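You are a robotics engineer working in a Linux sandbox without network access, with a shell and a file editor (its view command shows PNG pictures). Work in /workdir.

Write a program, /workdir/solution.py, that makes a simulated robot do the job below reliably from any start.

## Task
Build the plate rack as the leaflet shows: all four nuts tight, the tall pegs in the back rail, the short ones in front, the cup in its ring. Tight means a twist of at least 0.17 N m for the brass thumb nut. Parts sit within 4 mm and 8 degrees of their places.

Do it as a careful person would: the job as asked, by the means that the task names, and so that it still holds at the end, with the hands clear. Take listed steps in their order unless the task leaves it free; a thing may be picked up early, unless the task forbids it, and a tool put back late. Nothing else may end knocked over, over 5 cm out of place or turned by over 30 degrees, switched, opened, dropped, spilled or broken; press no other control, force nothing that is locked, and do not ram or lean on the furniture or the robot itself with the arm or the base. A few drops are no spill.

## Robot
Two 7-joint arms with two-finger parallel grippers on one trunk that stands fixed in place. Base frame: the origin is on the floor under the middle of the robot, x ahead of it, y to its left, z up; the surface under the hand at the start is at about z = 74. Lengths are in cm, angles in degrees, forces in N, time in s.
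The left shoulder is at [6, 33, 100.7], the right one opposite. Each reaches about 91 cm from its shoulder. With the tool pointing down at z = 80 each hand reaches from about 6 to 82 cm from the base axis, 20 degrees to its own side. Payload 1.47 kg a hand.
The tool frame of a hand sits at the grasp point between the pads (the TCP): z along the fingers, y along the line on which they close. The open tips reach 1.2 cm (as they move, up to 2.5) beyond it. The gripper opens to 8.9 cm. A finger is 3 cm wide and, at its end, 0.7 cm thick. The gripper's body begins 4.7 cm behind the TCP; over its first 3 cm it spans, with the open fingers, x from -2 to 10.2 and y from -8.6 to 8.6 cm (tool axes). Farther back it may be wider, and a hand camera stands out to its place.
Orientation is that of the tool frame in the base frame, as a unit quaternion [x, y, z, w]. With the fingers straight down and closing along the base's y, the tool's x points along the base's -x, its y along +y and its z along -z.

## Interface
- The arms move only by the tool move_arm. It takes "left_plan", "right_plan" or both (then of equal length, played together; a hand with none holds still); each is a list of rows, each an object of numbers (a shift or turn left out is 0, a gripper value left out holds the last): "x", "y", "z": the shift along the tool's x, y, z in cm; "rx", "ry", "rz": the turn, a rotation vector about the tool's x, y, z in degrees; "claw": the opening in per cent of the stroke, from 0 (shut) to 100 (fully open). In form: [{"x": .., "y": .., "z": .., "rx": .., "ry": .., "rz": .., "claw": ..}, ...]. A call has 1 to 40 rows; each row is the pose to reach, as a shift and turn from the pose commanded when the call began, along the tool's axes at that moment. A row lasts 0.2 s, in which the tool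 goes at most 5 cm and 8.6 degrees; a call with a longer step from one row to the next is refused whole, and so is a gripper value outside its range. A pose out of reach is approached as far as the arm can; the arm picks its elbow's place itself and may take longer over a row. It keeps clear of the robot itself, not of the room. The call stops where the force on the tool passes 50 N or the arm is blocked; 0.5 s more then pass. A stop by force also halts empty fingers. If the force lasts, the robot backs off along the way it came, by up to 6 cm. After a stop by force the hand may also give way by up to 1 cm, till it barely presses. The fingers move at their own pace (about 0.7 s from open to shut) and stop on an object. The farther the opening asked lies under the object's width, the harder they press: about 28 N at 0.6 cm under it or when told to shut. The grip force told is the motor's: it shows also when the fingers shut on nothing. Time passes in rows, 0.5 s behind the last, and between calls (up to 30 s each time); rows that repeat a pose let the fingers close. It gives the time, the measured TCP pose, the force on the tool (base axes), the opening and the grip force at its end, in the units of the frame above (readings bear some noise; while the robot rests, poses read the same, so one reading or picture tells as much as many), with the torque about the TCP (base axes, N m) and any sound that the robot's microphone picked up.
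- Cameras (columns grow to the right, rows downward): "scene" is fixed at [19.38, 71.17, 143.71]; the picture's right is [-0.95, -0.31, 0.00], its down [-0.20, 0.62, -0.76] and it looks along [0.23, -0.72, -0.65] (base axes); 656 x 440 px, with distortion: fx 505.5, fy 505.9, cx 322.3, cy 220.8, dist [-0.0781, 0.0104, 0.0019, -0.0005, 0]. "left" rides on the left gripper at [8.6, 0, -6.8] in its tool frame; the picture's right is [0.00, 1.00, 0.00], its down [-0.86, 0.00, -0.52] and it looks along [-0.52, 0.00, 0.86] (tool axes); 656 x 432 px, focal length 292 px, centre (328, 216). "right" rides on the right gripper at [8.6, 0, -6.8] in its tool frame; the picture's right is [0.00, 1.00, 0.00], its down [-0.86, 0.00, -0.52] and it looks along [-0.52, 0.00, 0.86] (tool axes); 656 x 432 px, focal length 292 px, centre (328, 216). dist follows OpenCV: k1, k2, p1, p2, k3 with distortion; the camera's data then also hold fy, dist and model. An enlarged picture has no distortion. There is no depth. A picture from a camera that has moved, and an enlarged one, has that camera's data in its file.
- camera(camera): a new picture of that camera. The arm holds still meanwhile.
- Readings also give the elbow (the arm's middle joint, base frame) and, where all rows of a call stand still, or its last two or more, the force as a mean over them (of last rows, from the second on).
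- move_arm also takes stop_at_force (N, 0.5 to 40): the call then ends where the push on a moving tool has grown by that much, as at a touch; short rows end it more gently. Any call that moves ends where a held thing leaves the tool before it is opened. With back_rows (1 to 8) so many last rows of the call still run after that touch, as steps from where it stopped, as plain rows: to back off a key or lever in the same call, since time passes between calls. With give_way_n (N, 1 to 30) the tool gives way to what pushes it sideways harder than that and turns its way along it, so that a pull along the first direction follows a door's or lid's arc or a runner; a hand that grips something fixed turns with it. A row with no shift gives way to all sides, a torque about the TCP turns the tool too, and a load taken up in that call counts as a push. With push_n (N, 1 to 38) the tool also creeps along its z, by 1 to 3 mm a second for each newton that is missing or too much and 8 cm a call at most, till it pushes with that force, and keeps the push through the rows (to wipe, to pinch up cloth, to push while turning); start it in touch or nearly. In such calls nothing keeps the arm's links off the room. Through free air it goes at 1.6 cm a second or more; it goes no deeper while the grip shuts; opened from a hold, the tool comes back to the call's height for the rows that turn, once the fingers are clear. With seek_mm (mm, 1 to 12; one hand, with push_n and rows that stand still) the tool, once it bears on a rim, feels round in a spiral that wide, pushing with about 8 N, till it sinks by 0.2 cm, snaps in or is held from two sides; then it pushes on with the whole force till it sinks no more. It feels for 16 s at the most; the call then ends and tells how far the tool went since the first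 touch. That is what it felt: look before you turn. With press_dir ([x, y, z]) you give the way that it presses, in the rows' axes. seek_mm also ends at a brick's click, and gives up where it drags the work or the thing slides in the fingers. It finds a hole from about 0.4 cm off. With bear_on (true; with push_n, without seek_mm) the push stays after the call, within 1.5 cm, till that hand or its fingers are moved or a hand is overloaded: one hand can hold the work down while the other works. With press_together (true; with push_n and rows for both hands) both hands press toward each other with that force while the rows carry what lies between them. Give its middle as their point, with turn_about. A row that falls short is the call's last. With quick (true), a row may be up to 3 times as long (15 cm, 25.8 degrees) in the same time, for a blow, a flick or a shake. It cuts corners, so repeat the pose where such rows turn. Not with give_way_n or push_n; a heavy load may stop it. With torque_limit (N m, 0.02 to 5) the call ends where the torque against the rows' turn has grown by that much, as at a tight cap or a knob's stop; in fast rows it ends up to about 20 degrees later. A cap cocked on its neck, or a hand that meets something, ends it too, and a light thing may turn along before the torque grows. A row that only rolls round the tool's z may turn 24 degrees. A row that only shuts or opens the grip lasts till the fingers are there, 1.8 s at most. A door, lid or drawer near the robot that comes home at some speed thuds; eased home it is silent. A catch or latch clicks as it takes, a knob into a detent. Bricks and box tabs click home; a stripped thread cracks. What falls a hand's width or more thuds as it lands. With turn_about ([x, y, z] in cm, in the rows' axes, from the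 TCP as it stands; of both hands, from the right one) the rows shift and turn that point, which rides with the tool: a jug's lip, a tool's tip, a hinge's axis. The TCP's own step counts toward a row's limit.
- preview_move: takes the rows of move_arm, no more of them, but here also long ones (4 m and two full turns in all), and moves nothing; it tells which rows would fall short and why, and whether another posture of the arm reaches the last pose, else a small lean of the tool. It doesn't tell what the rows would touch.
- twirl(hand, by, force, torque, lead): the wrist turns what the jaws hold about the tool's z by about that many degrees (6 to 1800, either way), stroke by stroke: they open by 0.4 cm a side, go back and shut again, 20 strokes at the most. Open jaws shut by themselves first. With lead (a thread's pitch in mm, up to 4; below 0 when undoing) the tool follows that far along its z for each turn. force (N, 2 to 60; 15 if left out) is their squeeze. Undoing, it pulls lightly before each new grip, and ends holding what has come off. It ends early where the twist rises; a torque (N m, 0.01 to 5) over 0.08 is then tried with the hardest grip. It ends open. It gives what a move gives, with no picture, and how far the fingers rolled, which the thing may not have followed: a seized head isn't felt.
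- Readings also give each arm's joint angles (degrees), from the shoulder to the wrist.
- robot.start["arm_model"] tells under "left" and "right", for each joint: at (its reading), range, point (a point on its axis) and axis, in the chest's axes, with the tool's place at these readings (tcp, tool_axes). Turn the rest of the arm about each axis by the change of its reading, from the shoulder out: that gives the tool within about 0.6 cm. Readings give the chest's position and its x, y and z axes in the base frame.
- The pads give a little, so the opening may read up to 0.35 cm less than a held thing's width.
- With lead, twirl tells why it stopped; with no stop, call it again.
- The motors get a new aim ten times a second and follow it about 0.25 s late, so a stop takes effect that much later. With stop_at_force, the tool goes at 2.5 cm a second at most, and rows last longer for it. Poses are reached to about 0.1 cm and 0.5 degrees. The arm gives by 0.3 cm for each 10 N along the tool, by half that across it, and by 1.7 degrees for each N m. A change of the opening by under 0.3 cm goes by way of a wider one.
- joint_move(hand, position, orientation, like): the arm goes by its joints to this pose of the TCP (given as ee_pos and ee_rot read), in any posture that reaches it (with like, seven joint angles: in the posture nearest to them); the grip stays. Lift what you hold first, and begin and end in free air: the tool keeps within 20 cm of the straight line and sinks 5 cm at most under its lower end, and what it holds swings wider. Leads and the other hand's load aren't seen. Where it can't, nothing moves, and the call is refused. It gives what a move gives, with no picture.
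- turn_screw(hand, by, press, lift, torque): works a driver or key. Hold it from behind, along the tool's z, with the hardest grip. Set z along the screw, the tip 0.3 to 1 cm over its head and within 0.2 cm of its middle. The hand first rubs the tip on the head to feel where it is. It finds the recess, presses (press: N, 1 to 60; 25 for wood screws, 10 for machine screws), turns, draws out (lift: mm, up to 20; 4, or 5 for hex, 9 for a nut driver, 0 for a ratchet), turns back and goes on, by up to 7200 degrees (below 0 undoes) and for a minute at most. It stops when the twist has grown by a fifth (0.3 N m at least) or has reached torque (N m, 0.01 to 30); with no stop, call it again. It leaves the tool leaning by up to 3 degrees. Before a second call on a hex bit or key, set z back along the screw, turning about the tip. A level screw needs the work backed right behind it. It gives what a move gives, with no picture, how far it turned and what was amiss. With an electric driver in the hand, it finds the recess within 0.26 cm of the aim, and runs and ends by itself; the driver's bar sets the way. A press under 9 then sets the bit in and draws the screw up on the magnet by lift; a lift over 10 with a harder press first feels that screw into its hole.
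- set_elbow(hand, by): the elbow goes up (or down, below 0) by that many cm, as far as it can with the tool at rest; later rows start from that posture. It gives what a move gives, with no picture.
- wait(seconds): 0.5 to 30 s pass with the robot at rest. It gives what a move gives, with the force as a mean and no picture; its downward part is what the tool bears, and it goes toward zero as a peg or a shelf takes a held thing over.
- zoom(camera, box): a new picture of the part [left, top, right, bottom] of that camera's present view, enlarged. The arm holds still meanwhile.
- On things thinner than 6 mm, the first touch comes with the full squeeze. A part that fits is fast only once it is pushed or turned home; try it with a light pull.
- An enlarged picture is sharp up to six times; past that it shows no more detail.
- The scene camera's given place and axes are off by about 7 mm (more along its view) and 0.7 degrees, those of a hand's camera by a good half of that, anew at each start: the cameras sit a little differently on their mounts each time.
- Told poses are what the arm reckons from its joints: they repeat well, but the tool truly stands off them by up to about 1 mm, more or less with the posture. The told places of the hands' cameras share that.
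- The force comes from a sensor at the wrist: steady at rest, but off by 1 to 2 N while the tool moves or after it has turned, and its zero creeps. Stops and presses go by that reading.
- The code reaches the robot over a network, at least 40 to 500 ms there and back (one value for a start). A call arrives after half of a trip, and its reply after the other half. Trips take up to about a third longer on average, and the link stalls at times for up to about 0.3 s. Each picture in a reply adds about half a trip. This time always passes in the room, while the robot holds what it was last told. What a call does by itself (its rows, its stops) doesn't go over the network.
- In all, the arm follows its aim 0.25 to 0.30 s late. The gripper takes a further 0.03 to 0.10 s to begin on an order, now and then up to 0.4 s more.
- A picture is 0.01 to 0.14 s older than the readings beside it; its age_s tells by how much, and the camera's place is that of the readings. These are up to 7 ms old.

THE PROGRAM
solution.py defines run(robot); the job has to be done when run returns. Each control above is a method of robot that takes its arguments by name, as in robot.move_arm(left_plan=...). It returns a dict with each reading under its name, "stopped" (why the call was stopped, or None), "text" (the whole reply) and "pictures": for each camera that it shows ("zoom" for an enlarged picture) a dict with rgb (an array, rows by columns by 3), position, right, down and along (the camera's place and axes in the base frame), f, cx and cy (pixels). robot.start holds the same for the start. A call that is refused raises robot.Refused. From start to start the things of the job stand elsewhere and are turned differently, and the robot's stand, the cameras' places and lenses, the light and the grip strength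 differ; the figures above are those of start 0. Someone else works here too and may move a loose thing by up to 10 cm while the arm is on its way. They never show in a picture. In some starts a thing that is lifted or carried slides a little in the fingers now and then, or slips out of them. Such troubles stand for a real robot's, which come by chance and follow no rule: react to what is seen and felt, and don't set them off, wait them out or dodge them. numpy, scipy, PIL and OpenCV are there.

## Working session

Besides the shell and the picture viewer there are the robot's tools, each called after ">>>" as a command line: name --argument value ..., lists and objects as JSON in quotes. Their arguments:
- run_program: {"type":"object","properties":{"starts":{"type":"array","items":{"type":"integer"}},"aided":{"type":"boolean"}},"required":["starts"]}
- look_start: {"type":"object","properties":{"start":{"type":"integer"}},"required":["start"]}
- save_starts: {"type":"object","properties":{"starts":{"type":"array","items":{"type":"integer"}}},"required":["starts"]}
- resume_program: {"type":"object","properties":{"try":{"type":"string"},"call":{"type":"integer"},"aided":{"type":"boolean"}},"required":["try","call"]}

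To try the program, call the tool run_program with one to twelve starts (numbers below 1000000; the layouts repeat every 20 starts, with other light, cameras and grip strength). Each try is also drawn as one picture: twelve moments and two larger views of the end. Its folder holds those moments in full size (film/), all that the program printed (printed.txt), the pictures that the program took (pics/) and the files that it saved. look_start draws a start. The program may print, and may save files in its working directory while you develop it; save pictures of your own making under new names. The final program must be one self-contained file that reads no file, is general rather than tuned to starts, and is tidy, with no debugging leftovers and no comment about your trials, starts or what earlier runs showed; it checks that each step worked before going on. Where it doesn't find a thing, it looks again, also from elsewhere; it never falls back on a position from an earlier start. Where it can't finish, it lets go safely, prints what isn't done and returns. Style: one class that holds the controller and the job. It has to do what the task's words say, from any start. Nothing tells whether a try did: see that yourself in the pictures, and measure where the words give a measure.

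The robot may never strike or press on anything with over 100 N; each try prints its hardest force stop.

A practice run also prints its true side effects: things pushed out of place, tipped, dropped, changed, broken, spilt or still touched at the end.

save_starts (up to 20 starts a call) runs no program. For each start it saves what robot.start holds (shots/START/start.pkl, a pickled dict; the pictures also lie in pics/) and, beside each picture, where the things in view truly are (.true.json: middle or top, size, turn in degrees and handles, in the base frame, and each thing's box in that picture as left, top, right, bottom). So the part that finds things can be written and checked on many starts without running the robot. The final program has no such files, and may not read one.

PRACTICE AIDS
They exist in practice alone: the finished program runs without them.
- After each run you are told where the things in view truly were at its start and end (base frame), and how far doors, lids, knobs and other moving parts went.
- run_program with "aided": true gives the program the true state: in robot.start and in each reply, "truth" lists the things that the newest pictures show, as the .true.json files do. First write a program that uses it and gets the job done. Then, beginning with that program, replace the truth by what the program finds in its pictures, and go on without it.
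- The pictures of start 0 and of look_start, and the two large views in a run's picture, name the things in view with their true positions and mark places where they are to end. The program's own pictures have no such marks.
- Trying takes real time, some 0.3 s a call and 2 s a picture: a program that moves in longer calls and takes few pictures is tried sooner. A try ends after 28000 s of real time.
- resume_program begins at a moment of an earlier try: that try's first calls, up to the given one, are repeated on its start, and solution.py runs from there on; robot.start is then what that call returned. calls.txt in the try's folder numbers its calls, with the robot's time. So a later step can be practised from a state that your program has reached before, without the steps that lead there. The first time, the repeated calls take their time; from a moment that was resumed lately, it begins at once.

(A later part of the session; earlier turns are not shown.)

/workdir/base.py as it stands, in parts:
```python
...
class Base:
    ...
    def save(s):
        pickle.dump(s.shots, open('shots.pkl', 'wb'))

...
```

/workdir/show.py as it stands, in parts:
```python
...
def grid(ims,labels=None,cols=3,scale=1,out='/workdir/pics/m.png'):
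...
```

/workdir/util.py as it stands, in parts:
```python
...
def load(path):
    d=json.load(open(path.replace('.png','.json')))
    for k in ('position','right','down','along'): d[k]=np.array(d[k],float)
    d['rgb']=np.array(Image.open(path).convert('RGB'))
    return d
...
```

```bash
cd /workdir && ls && cat base.py && cat util.py show.py && ls runs runs/007_start0 && cat runs/007_start0/printed.txt | tail -40
```

```text
base.py
cal003.pkl
lg.py
m1.py
m2.py
m3.py
mont.py
pics
runs
shots
show.py
solution.py
start0
util.py
import numpy as np, pickle, time, os
from scipy.spatial.transform import Rotation as Rot

def rot(yaw, tilt=0.0):
    return (Rot.from_euler('z', yaw, degrees=True) * Rot.from_euler('x', 180, degrees=True) * Rot.from_euler('y', tilt, degrees=True)).as_matrix()

class Base:
    def __init__(s, robot):
        s.r = robot; s.st = dict(robot.start); s.shots = []
        s.sh = {'left': np.array([6, 33.]), 'right': np.array([6, -33.])}
    def pose(s, h):
        return np.array(s.st[h + '_ee_pos']), Rot.from_quat(s.st[h + '_ee_rot']).as_matrix()
    def yaw(s, h):
        p, R = s.pose(h)
        y = np.degrees(np.arctan2(R[0, 1], -R[1, 1]))
        d = p[:2] - s.sh[h]
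        g = np.degrees(np.arctan2(d[1], d[0])) + s.st[h + '_joint angles'][6] * (1 if h == 'left' else -1)
        return y + 360 * round((g - y) / 360), np.degrees(np.arctan2(R[2, 0], -R[2, 2]))
    def call(s, name, **k):
        r = getattr(s.r, name)(**k)
        if r.get("stopped"): r = {a: v for a, v in r.items() if not a.startswith("stopped in")}
        s.st.update(r)
        return r
    def brief(s, h, r):
        skip = ('text','truth','pictures','chest position','chest axes',h+'_elbow',h+'_joint angles',h+" joints allow a turn about the tool's z of")
        o = 'right' if h == 'left' else 'left'
        return ' '.join(f"{k.replace(h+'_','')}={v}" for k, v in r.items() if k not in skip and not k.startswith(o) and v is not None).replace("the force on the tool changed by as much as was asked; the commanded pose now lies on the row's line, as far along as the tool got",'FORCE')
    def go(s, h, pos, yaw=None, tilt=None, claw=None, step=3.5, still=1, **k):
        y0, t0 = s.yaw(h)
        yaw = y0 if yaw is None else yaw; tilt = t0 if tilt is None else tilt
        pa = s.pose(h)[0]; pos = np.array(pos, float)
        n = int(max(np.linalg.norm(pos - pa) / step, np.hypot(yaw - y0, tilt - t0) / 7)) + 1
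        D = max(np.linalg.norm(pos - pa), np.hypot(yaw - y0, tilt - t0) / 2, 1e-6)
        F = sorted(list(np.arange(1, n + 1) / n) + [1 - e / D for e in (1.2, .3) if e < D / n * .8])
        P = [(pa + (pos - pa) * f, rot(y0 + (yaw - y0) * f, t0 + (tilt - t0) * f)) for f in F]
        P += [P[-1]] * still
        m = 24 if abs(yaw - y0) > 160 else 40
        while P:
            p0, R0 = s.pose(h); rows = []
            for p, R in P[:m]:
                row = dict(zip(('x', 'y', 'z', 'rx', 'ry', 'rz'), map(float, np.r_[R0.T @ (p - p0), Rot.from_matrix(R0.T @ R).as_rotvec(degrees=True)])))
                if claw is not None: row['claw'] = float(min(100, claw / 8.9 * 100))
                rows.append(row)
            P = P[m:]
            r = s.call('move_arm', **{h + '_plan': rows}, **k)
            if r['stopped']: break
        print('go', h, np.round(pos, 2), round(yaw, 1), round(tilt, 1), k, '->', s.brief(h, r))
        return r
    def rows(s, h, rows, **k):
        r = s.call('move_arm', **{h + '_plan': rows}, **k)
        print('rows', h, rows[-1], k, '->', s.brief(h, r))
        return r
    def shot(s, h, at=None, zoom=1, tag=''):
        if at is None:
            p = s.r.camera(camera=h)['pictures'][h]
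        else:
            t, R = s.pose(h)
            c = R.T @ (np.array(at) - t) - [8.6, 0, -6.8]
            d = c @ [-.517, 0, .856]
            u, v = 328 + 292 * c[1] / d, 216 + 292 * (c @ [-.856, 0, -.517]) / d
            w, hh = 328 / zoom, 216 / zoom
            u, v = np.clip(u, w, 656 - w), np.clip(v, hh, 432 - hh)
            p = s.r.zoom(camera=h, box=[int(u - w), int(v - hh), int(u + w), int(v + hh)])['pictures']['zoom']
        p = dict(p, hand=h, tag=tag, ee_pos=s.st.get(h + '_ee_pos'), ee_rot=s.st.get(h + '_ee_rot'), opening=s.st.get(h + '_opening'), q=s.st.get(h + '_joint angles'))
        s.shots.append(p)
        return p
    def save(s):
        pickle.dump(s.shots, open('shots.pkl', 'wb'))

    def fine(s, h, pos, yaw, tilt=0, n=4):
        for i in range(n):
            p, R = s.pose(h)
            e = R.T @ (np.array(pos) - p); w = Rot.from_matrix(R.T @ rot(yaw, tilt)).as_rotvec(degrees=True)
            print('   err', e.round(2), w.round(2))
            if np.abs(e).max() < .025 and np.abs(w).max() < .13: break
            s.call('move_arm', **{h + '_plan': [dict(zip(('x', 'y', 'z', 'rx', 'ry', 'rz'), map(float, np.r_[e, w])))] * 2})
    def down(s, h, d, step=.15, **k):
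        n = min(38, int(abs(d) / step) + 1)
        return s.rows(h, [{'z': d * (i + 1) / n} for i in range(n)] + [{'z': d}] * 2, **k)
    def claw(s, h, c):
        return s.rows(h, [{'claw': c / 8.9 * 100}] * 3)
import json, pickle, numpy as np, cv2
from PIL import Image
def load(path):
    d=json.load(open(path.replace('.png','.json')))
    for k in ('position','right','down','along'): d[k]=np.array(d[k],float)
    d['rgb']=np.array(Image.open(path).convert('RGB'))
    return d
def ray(p,u,v):
    x=(u-p['cx'])/p['f'];y=(v-p['cy'])/p.get('fy',p['f'])
    if 'dist' in p:
        K=np.array([[p['f'],0,p['cx']],[0,p['fy'],p['cy']],[0,0,1]])
        x,y=cv2.undistortPoints(np.array([[[u,v]]],float),K,np.array(p['dist'],float))[0,0]
    return p['along']+x*p['right']+y*p['down']
def onz(p,u,v,z):
    r=ray(p,u,v);return p['position']+r*(z-p['position'][2])/r[2]
def onplane(p,u,v,o,n):
    r=ray(p,u,v);return p['position']+r*((o-p['position'])@n)/(r@n)
import sys,pickle,numpy as np,cv2,glob
from PIL import Image, ImageDraw
def shots(run):
    f=glob.glob(f'/workdir/runs/{run}*/shots.pkl')[0]
    S=pickle.load(open(f,'rb'))
    for s in S:
        if isinstance(s['rgb'],bytes): s['rgb']=cv2.imdecode(np.frombuffer(s['rgb'],np.uint8),1)
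    return S
def grid(ims,labels=None,cols=3,scale=1,out='/workdir/pics/m.png'):
    ims=[Image.fromarray(np.clip(i,0,255).astype(np.uint8)).convert('RGB') for i in ims]
    w=max(i.width for i in ims);h=max(i.height for i in ims)
    W=Image.new('RGB',(w*cols,h*((len(ims)+cols-1)//cols)))
    for k,i in enumerate(ims): W.paste(i,((k%cols)*w,(k//cols)*h))
    if scale!=1: W=W.resize((int(W.width*scale),int(W.height*scale)),Image.LANCZOS)
    d=ImageDraw.Draw(W)
    if labels:
        for k,l in enumerate(labels): d.text(((k%cols)*w*scale+3,(k//cols)*h*scale+3),str(l),fill=(0,255,0))
    W.save(out)
if __name__=='__main__':
    S=shots(sys.argv[1]); cols=int(sys.argv[2]); sc=float(sys.argv[3])
    idx=[]
    for a in sys.argv[4:]:
        if a[0].isdigit():
            idx+=list(range(int(a.split('-')[0]),min(len(S),int(a.split('-')[-1])+1)))
        else: idx+=[i for i,s in enumerate(S) if s['tag'].startswith(a)]
    grid([S[i]['rgb'] for i in idx],[f"{i} {S[i]['tag']}" for i in idx],cols,sc)
runs:
002_start2
003_start0
004_start0
005_start0
006_start0
007_start0

runs/007_start0:
calls.txt
film
film.png
pics
printed.txt
solution.py
[0.   0.   0.3  0.   0.   0.15] 1 [-0.02  0.1   0.01] [0.   0.   0.18] [63.6, -7.1, -51.5, 120.6, -6.1, 64.1, -13.5]
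[0.   0.   0.3  0.   0.   0.15] 1 [-0.02  0.08  0.01] [0.   0.   0.03] [63.6, -6.8, -51.5, 120.9, -5.9, 63.5, -13.6]
[0.   0.   0.3  0.   0.   0.15] 1 [-0.02  0.11  0.02] [ 0.    0.   -0.12] [63.6, -6.5, -51.6, 121.3, -5.7, 63.0, -13.8]
[0.   0.   0.3  0.   0.   0.15] 1 [0.01 0.1  0.03] [ 0.    0.   -0.27] [63.5, -6.3, -51.7, 121.6, -5.5, 62.5, -13.9]
[0.   0.   0.3  0.   0.   0.15] 1 [0.01 0.08 0.01] [0.   0.   0.05] [63.4, -6.0, -51.7, 121.9, -5.3, 62.0, -13.6]
[0.   0.   0.3  0.   0.   0.15] 1 [0.02 0.06 0.01] [ 0.   0.  -0.1] [63.4, -5.8, -51.7, 122.3, -5.1, 61.5, -13.7]
[ 0.    0.   -0.3   0.15  0.    0.  ] 1 [0.01 0.05 0.02] [-0.15  0.   -0.1 ] [63.3, -6.1, -51.5, 122.0, -5.3, 62.0, -13.6]
[ 0.    0.   -0.3   0.15  0.    0.  ] 1 [-0.01  0.05 -0.  ] [-0.33  0.11 -0.1 ] [63.2, -6.3, -51.4, 121.6, -5.5, 62.5, -13.4]
[ 0.    0.   -0.3   0.15  0.    0.  ] 1 [ 0.03  0.05 -0.02] [-0.    0.11 -0.1 ] [63.2, -6.5, -51.4, 121.2, -5.1, 63.1, -13.7]
[ 0.    0.   -0.3   0.15  0.    0.  ] 1 [-0.01  0.04 -0.02] [-0.15  0.11 -0.1 ] [63.1, -6.8, -51.2, 120.9, -5.3, 63.6, -13.6]
[ 0.    0.   -0.3   0.15  0.    0.  ] 1 [ 0.01  0.01 -0.02] [-0.3   0.11 -0.1 ] [67.0, -7.7, -54.7, 120.5, -6.3, 64.2, -12.7]
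[ 0.    0.   -0.3   0.15  0.    0.  ] 1 [-0.04  0.05 -0.02] [-0.01  0.22 -0.1 ] [66.9, -7.8, -54.8, 120.1, -5.9, 64.8, -13.1]
[ 0.    0.   -0.3   0.15  0.    0.  ] 1 [-0.03 -0.01  0.  ] [-0.16  0.22 -0.1 ] [66.8, -8.0, -54.6, 119.7, -6.0, 65.3, -13.0]
[ 0.  0.  0.  0.  0. 20.] 4 [-0.01  0.01  0.04] [-0.14  0.09  0.01] [64.0, -7.3, -52.0, 119.6, -5.1, 65.3, 6.5]
[ 0.  0.  0.  0.  0. 20.] 4 [ 0.01 -0.03  0.02] [ 0.09 -0.08  0.2 ] [61.3, -6.7, -49.6, 119.5, -4.4, 65.4, 26.1]
[ 0.  0.  0.  0.  0. 20.] 4 [-0.01  0.    0.04] [0.14 0.05 0.07] [58.8, -6.7, -47.2, 119.8, -4.1, 65.1, 45.7]
[0. 0. 1. 0. 0. 0.] 1 [ 0.02  0.07 -0.05] [0.14 0.05 0.07] [58.6, -6.2, -47.3, 121.0, -3.8, 63.5, 45.4]
[ 0.  0. -1.  0.  0.  0.] 1 [-0.01  0.02 -0.02] [0.14 0.05 0.07] [58.5, -6.7, -46.9, 119.8, -4.1, 65.1, 45.7]
[  3.   0.   0.   0.   0. -20.] 4 [ 0.01  0.01 -0.02] [-0.    0.16  0.09] [57.2, -0.2, -49.9, 114.9, 1.1, 65.5, 19.1]
[  3.   0.   0.   0.   0. -20.] 4 [ 0.03  0.01 -0.04] [-0.03  0.21 -0.12] [57.7, 8.7, -54.5, 108.5, 8.8, 67.0, -8.1]
[10.  0.  0.  0.  0.  0.] 3 [-1.25 -0.08 -0.13] [-0.17  0.55 -0.11] [42.7, 29.7, -47.8, 84.9, 23.2, 75.4, -15.3]
[0. 0. 0. 0. 0. 0.] 1 [-1.36 -0.09 -0.03] [-0.25 -0.03 -0.11] [42.4, 30.0, -47.7, 84.4, 23.1, 76.2, -15.3]
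[-10.   0.   0.   0.   0.   0.] 3 [-1.38 -0.04 -0.05] [-0.25 -0.03 -0.11] [58.0, 4.5, -53.2, 111.4, 4.8, 66.4, -5.0]
[0. 0. 0. 0. 0. 0.] 1 [-1.35 -0.03 -0.06] [-0.25 -0.03 -0.11] [58.0, 4.7, -53.1, 111.3, 4.9, 66.5, -5.1]
[10.  0.  0.  0.  0.  0.] 3 [-1.33 -0.06 -0.04] [-0.25 -0.03 -0.11] [43.2, 30.4, -48.9, 84.4, 23.8, 76.3, -15.7]
[0. 0. 0. 0. 0. 0.] 1 [-1.33 -0.07 -0.09] [-0.25 -0.03 -0.11] [43.1, 30.4, -48.8, 84.3, 23.8, 76.4, -15.7]
[-10.   0.   0.   0.   0.   0.] 3 [-1.33 -0.02 -0.1 ] [-0.25 -0.03 -0.11] [59.6, 4.8, -54.9, 111.4, 5.1, 66.5, -5.3]
[0. 0. 0. 0. 0. 0.] 1 [-1.31 -0.03 -0.1 ] [-0.25 -0.03 -0.11] [59.6, 4.8, -54.9, 111.3, 5.1, 66.6, -5.3]
[0. 0. 0. 2. 0. 0.] 1 [-1.33 -0.02 -0.14] [-0.2   0.22 -0.13] [58.7, 4.7, -54.9, 111.4, 7.3, 66.6, -7.0]
[ 0.  0.  0. -2.  0.  0.] 1 [-1.29 -0.   -0.12] [-0.23 -0.26  0.01] [59.2, 5.2, -54.7, 110.9, 5.6, 67.0, -5.6]
[0. 0. 0. 2. 0. 0.] 1 [-1.32 -0.01 -0.11] [-0.41 -0.02 -0.12] [58.5, 5.0, -54.7, 111.1, 7.3, 66.9, -7.0]
[ 0.  0.  0. -2.  0.  0.] 1 [-1.3  -0.05 -0.11] [ 0.01 -0.36 -0.11] [59.0, 5.2, -54.5, 110.9, 5.7, 67.0, -5.7]
[0. 0. 0. 2. 0. 0.] 1 [-1.3  -0.02 -0.11] [-0.41 -0.02 -0.12] [58.4, 5.0, -54.6, 111.1, 7.3, 66.9, -7.0]
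[ 0.  0.  0. -2.  0.  0.] 1 [-1.31 -0.05 -0.11] [ 0.   -0.36 -0.1 ] [58.9, 5.2, -54.4, 110.9, 5.7, 67.0, -5.7]
[0. 0. 0. 0. 0. 1.] 1 [-1.31 -0.03 -0.11] [ 0.01 -0.35 -0.42] [58.9, 5.1, -54.4, 111.0, 5.7, 67.0, -5.0]
[ 0.  0.  0.  0.  0. -1.] 1 [-1.31 -0.05 -0.11] [ 0.01 -0.35  0.12] [58.8, 5.2, -54.4, 110.9, 5.7, 67.0, -5.5]
[0. 0. 0. 0. 0. 1.] 1 [-1.31 -0.03 -0.11] [-0.   -0.24 -0.42] [58.9, 5.1, -54.4, 111.0, 5.7, 67.0, -5.0]
[ 0.  0.  0.  0.  0. -1.] 1 [-1.31 -0.05 -0.11] [ 0.01 -0.35  0.12] [58.8, 5.1, -54.3, 111.0, 5.7, 67.0, -5.5]
[0. 0. 3. 0. 0. 0.] 20 [-1.31  0.03 -0.11] [ 0.01 -0.35  0.12] [57.7, 7.3, -53.5, 114.3, 7.8, 62.4, -7.1]
[ 0.  0. -3.  0.  0.  0.] 6 [-1.34 -0.02 -0.13] [ 0.01 -0.35  0.12] [57.9, 4.9, -53.3, 111.0, 5.5, 67.0, -5.4]
```

View /workdir/runs/007_start0/film.png

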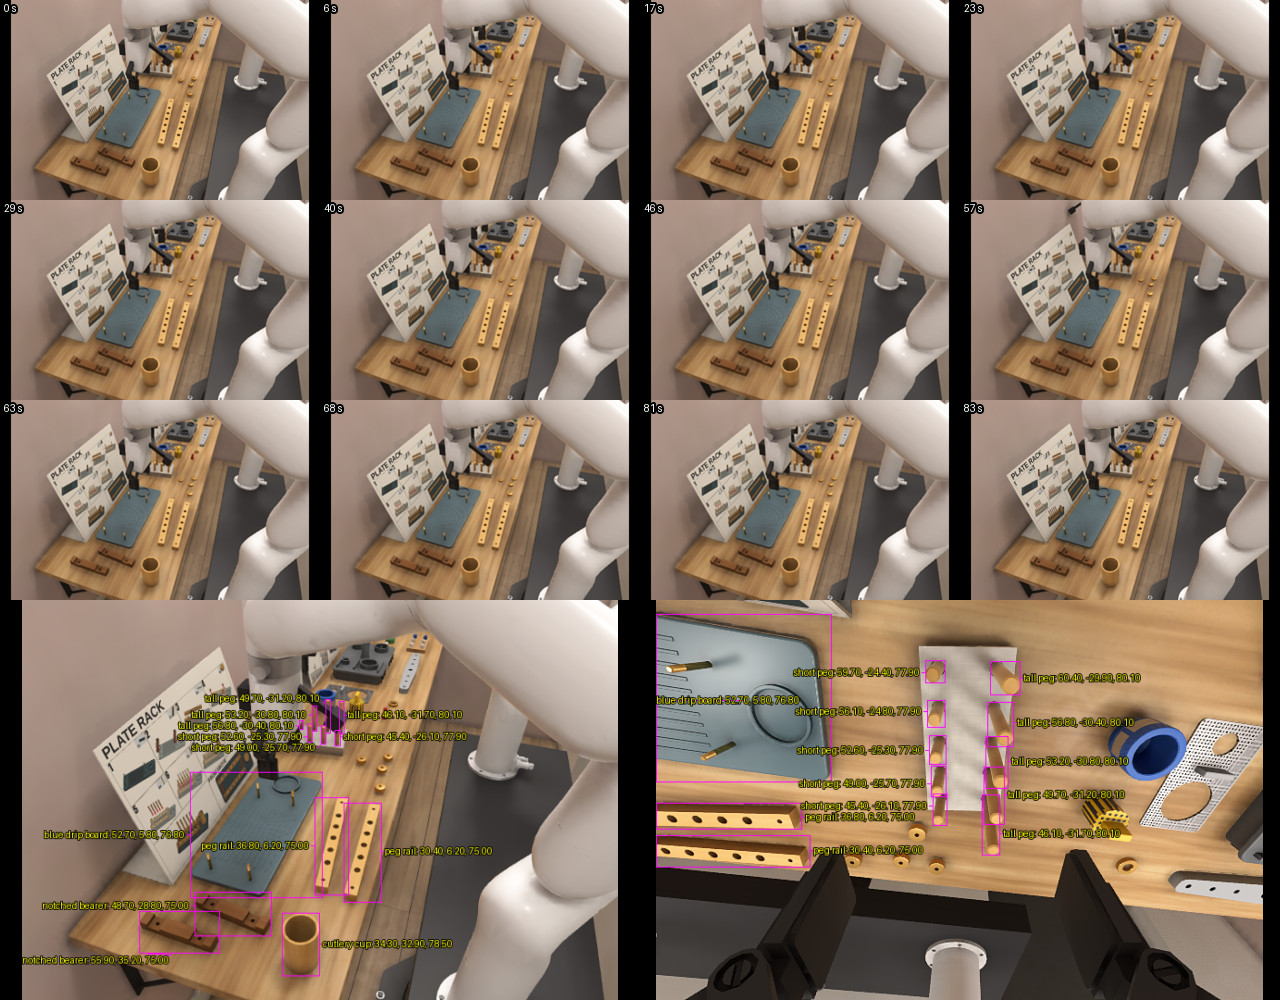

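```bash
cd /workdir && ls runs/007_start0/film && cat runs/007_start0/calls.txt | sed -n 60,100p | cut -c1-250; sed -n '/^def run/,$p' solution.py; cat m1.py m2.py
```

```text
00_0s.png
01_6s.png
02_17s.png
03_23s.png
04_29s.png
05_40s.png
06_46s.png
07_57s.png
08_63s.png
09_68s.png
10_81s.png
11_83s.png
def run(robot):
    b = Base(robot); L='left'; R='right'
    b.go(R,[50,-25,98],30,0,still=3)
    P,Q=b.pose(R)
    def mv(d,n=1,still=1,**k):
        nonlocal P,Q
        d=np.array(d,float)
        r=b.call('move_arm',right_plan=[dict(zip(('x','y','z','rx','ry','rz'),map(float,d*min(1,(i+1)/n)))) for i in range(n+still)],**k)
        P=P+Q@d[:3];Q=Q@Rot.from_rotvec(d[3:],degrees=True).as_matrix()
        p,q=b.pose(R); print(d,n,(Q.T@(p-P)).round(2),Rot.from_matrix(Q.T@q).as_rotvec(degrees=True).round(2),r['right_joint angles'])
    for i in range(7): mv([0,0,0,0,0,.15])
    for i in range(7): mv([0,0,.3,0,0,.15])
    for i in range(7): mv([0,0,-.3,.15,0,0])
    for i in range(3): mv([0,0,0,0,0,20],4)
    mv([0,0,1,0,0,0]);mv([0,0,-1,0,0,0])
    for i in range(2): mv([3,0,0,0,0,-20],4)
    for i in range(2): mv([10,0,0,0,0,0],3);mv([0]*6);mv([-10,0,0,0,0,0],3);mv([0]*6)
    for i in range(3): mv([0,0,0,2,0,0]);mv([0,0,0,-2,0,0])
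    for i in range(2): mv([0,0,0,0,0,1]);mv([0,0,0,0,0,-1])
    mv([0,0,3,0,0,0],20,stop_at_force=8);mv([0,0,-3,0,0,0],6,stop_at_force=8)
from show import *
from scipy.spatial.transform import Rotation as Rot
from scipy.optimize import least_squares
from scipy.ndimage import map_coordinates, gaussian_filter1d
S=shots('003')
def cam(s,cal=np.zeros(7)):
    T=Rot.from_quat(s['ee_rot']).as_matrix();R=T@Rot.from_matrix(np.array([[0,1,0],[-.856,0,-.517],[-.517,0,.856]]).T).as_matrix()
    return dict(p=s['ee_pos']+T@[8.65,0,-6.76]+R@cal[:3],R=R@Rot.from_rotvec(np.radians(cal[3:6])).as_matrix(),f=s['f']*(1+(cal[6] if len(cal)>6 else 0)/100),c=np.array([s['cx'],s['cy']])-OFF,s=s)
OFF=0.5
def proj(c,P):
    q=(P-c['p'])@c['R']; return c['c']+c['f']*q[...,:2]/q[...,2:]
def onz(c,uv,z):
    d=c['R']@np.r_[(np.array(uv)-c['c'])/c['f'],1]; return c['p']+d*(z-c['p'][2])/d[2]
def rim(c,P,r):
    g=c['s'].setdefault('g',c['s']['rgb'][...,:2].mean(2))
    P=np.array(P,float); a=np.arange(48)*np.pi/24; D=np.c_[np.cos(a),np.sin(a),0*a]
    G=np.mgrid[-.9:.9:.04,-.9:.9:.04].transpose(1,2,0); G=np.dstack([G,0*G[...,0]])+P
    uv=proj(c,G)
    if uv.min()<0 or uv[...,0].max()>655 or uv[...,1].max()>431 or (P-c['p'])@c['R'][:,2]<1: return None
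    I=map_coordinates(g,[uv[...,1],uv[...,0]],order=1); I=cv2.GaussianBlur(I,(0,0),r/.04*.6)
    P=G.reshape(-1,3)[I.argmin()].copy()
    for it in range(4):
        w=.8 if it<2 else .4
        t=np.linspace(1-w,1+w,41)*r
        uv=proj(c,P+D[:,None]*t[None,:,None])
        I=map_coordinates(g,[uv[...,1],uv[...,0]],order=3,mode='nearest')
        d=np.maximum(gaussian_filter1d(I,1,order=1,axis=1),0)**3+1e-9
        e=(d*t).sum(1)/d.sum(1)
        A=np.c_[D[:,:2],np.ones(48)]; x=np.linalg.lstsq(A,e,rcond=None)[0]
        P[:2]+=x[:2]; res=(A@x-e).std()
    if res>.03 or abs(x[2]-r)>.08 or (I[:,-1]-I[:,0]).min()<15: return None
    return proj(c,P),x[2],res
pts=[];rad=[]
def add(c,yaw,offs,z,r):
    for o in offs: pts.append([c[0]+o*np.cos(np.radians(yaw)),c[1]+o*np.sin(np.radians(yaw)),z]);rad.append(r)
for c,y in (((30.4,6.2),-87),((36.8,6.2),-83)):
    add(c,y,[-11.2,11.2],76,.35);add(c,y,[-6.8,-3.4,0,3.4,6.8],76,.63)
for c,y in (((48.7,28.8),-6),((55.9,35.2),-1)): add(c,y,[-4.2,4.2],75.2,.35)
for c in ((31.4,-13.9),(38.2,-23.4),(32.4,-21.2)): add(c,0,[0],75.4,.35)
pts=np.array(pts)
CAL={}
for hand in ('left','right'):
  cal=np.zeros(7);P=pts.copy()
  for rep in range(2):
    obs=[]
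    for i,s in enumerate(S):
        if s['hand']!=hand or s['tag']=='fing': continue
        for j,p in enumerate(P):
            o=rim(cam(s,cal),p,rad[j])
            if o: obs.append((i,j)+o)
    I=np.array([o[0] for o in obs]);J=np.array([o[1] for o in obs]);UV=np.array([o[2] for o in obs])
    def res(x,fw):
        Q=x[7:].reshape(-1,3);r=np.zeros((len(I),2))
        for i in set(I):
            c=cam(S[i],x[:7]); r[I==i]=(proj(c,Q[J[I==i]])-UV[I==i])*292/c['f']
        return np.r_[r.ravel(),((Q-pts)*np.array([[.01,.01,.01 if rad[j]>.5 or j>17 else 10] for j in range(len(pts))])).ravel(),x[6]*fw]
    for fw in (0,100):
        o=least_squares(res,np.r_[cal,P.ravel()],args=(fw,),loss='soft_l1',f_scale=.5)
        if rep and __name__=='__main__': print(hand,len(obs),'cal',o.x[:7].round(3),'rms',o.fun[:2*len(I)].std())
    cal=o.x[:7];P=o.x[7:].reshape(-1,3)
  CAL[hand]=cal
  if __name__=='__main__':
    r=o.fun[:2*len(I)].reshape(-1,2)
    for i in sorted(set(I)): print(i,S[i]['tag'],(I==i).sum(),r[I==i].mean(0).round(2),r[I==i].std(0).round(2))
    for j in sorted(set(J)): print(j,(J==j).sum(),P[j].round(2),(P[j]-pts[j]).round(2),np.round([o[3] for o in obs if o[1]==j and S[o[0]]['f']>300],3), np.linalg.norm(P[j]-P[j-1]).round(3))
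pickle.dump(CAL,open('cal003.pkl','wb'))
from m1 import *
print(CAL)
C=[cam(s,CAL[s['hand']]) for s in S]
def plan(c,centre,yaw,z,size,res):
    a=np.radians(yaw);ex=np.array([np.cos(a),np.sin(a),0]);ey=np.array([-np.sin(a),np.cos(a),0])
    u=np.arange(-size[0]/2,size[0]/2,res);v=np.arange(-size[1]/2,size[1]/2,res)
    P=np.r_[centre,z]+u[None,:,None]*ex-v[:,None,None]*ey
    uv=proj(c,P).astype(np.float32)
    im=cv2.remap(c['s']['rgb'],uv[...,0],uv[...,1],cv2.INTER_CUBIC)
    for x in range(-int(size[0]/2),int(size[0]/2)+1):
        for y in range(-int(size[1]/2),int(size[1]/2)+1):
            cv2.circle(im,(round((x+size[0]/2)/res),round((y+size[1]/2)/res)),2 if x%5==0 and y%5==0 else 1,(255,0,0),-1)
    return im
def tri(obs):
    o=least_squares(lambda P:np.concatenate([(proj(C[i],P)-uv)*292/C[i]['f'] for i,uv in obs]),[50,0,75.]);return o.x.round(2),o.fun.round(1)
if __name__=='__main__':
    k=1/.72
    print('stud base',tri([(7,(336,113)),(4,(133*k,(403-311)*k)),(23,(121*k,174*k))]))
    print('stud tip',tri([(7,(338,353)),(4,(118*k,(412-311)*k)),(23,(96*k,207*k))]))
    print(onz(C[7],(338,353),79.5),onz(C[8],(999-656,285),79.5), onz(C[7],(336,102),75.2),onz(C[8],(993-656,122),75.2))
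    for z in (75,75.2,75.4): print(z,onz(C[7],(336,102),z),onz(C[8],(993-656,122),z))
    print('bearer',[onz(C[18],uv,76).round(2) for uv in [(46,154),(204,167),(453,187),(66,349),(215,359),(447,378)]],[onz(C[18],uv,75.2).round(2) for uv in [(225,130),(461,148)]])
    grid([plan(C[10],(52.7,5.8-13),-91,75.8,(12,12),.02),plan(C[1],(52.7,5.8-13),-91,75.8,(12,12),.02),plan(C[22],(34.3,32.9),0,83,(12,12),.02),
          plan(C[36],(38.2,-23.4),0,75.4,(4,4),1/150),plan(C[30],(52.9,-28.05),7,76.4,(24,24),.04),plan(C[32],(52.9,-28.05),7,76.4,(24,24),.04)],cols=3)
    grid([plan(C[i],(52.7,5.8),-91,75.2,(40,20),.04) for i in (0,15,23,4)],cols=2,out='pics/m1.png')
```

```bash
cd /workdir && python3 -c "
from PIL import Image
a=Image.open('runs/007_start0/film/07_57s.png'); print(a.size)
a.crop((60,0,400,260)).resize((1360,1040),Image.LANCZOS).save('pics/m.png')"; cat runs/007_start0/calls.txt | sed -n 25,40p | cut -c1-200
```

```text
(640, 400)
25 41.6 s move_arm
26 43.0 s move_arm
27 44.5 s move_arm
28 46.5 s move_arm
29 48.5 s move_arm
30 50.3 s move_arm
31 51.7 s move_arm
32 53.5 s move_arm
33 55.0 s move_arm
34 56.8 s move_arm
35 58.2 s move_arm
36 60.0 s move_arm
37 61.5 s move_arm
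38 62.9 s move_arm
39 64.2 s move_arm
40 65.7 s move_arm
```

View /workdir/pics/m.png

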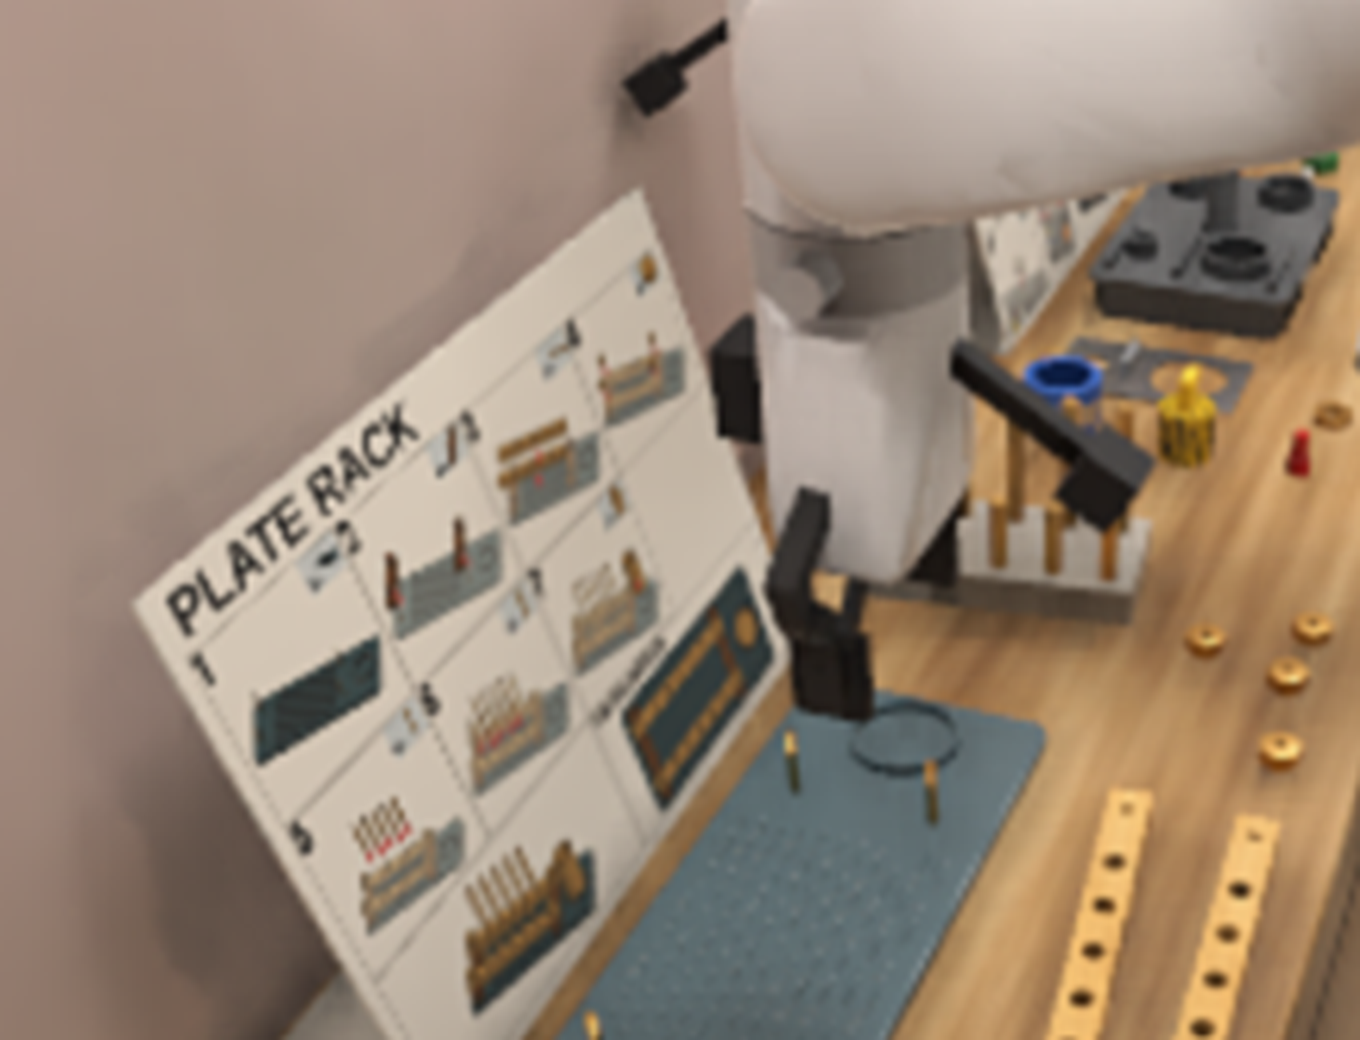

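```bash
cd /workdir && ls shots/0 shots/0/pics && python3 - <<'E'
import pickle,numpy as np,json,cv2
from show import grid
s=pickle.load(open('shots/0/start.pkl','rb'))
print(s['arm_model']['left'])
ims=[]
for i in range(20):
    s=pickle.load(open(f'shots/{i}/start.pkl','rb'))
    ims.append(s['pictures']['scene']['rgb'])
grid(ims,list(range(20)),cols=4,scale=.7)
E
```

```text
shots/0:
pics
start.pkl

shots/0/pics:
000_left.json
000_left.png
000_left.true.json
000_right.json
000_right.png
000_right.true.json
000_scene.json
000_scene.png
000_scene.true.json
{'at': [39.98, -10.0, -12.69, 121.5, -2.36, 68.27, -151.62], 'range': [[-175.0, 175.0], [-116.0, 118.0], [-175.0, 175.0], [-3.0, 181.0], [-175.0, 175.0], [-95.0, 178.0], [-175.0, 175.0]], 'point': [[6.0, 33.0, 0.0], [6.0, 33.0, 0.0], [2.1, 36.27, 28.86], [6.71, 33.91, 29.74], [37.38, 17.72, 24.26], [37.38, 17.72, 24.26], [44.07, 14.11, 14.56]], 'axis': [[0.0, 0.0, -1.0], [0.6425, 0.7663, 0.0], [0.133, -0.1115, -0.9848], [0.461, 0.8866, -0.0381], [-0.8176, 0.4411, 0.3701], [0.4748, 0.8801, 0.0001], [-0.0002, 0.0001, 1.0]], 'slides': [False, False, False, False, False, False, False], 'tcp': [44.08, 14.11, -0.42], 'tool_axes': [[-1.0, -0.0006, -0.0002], [-0.0006, 1.0, -0.0001], [0.0002, -0.0001, -1.0]]}
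```

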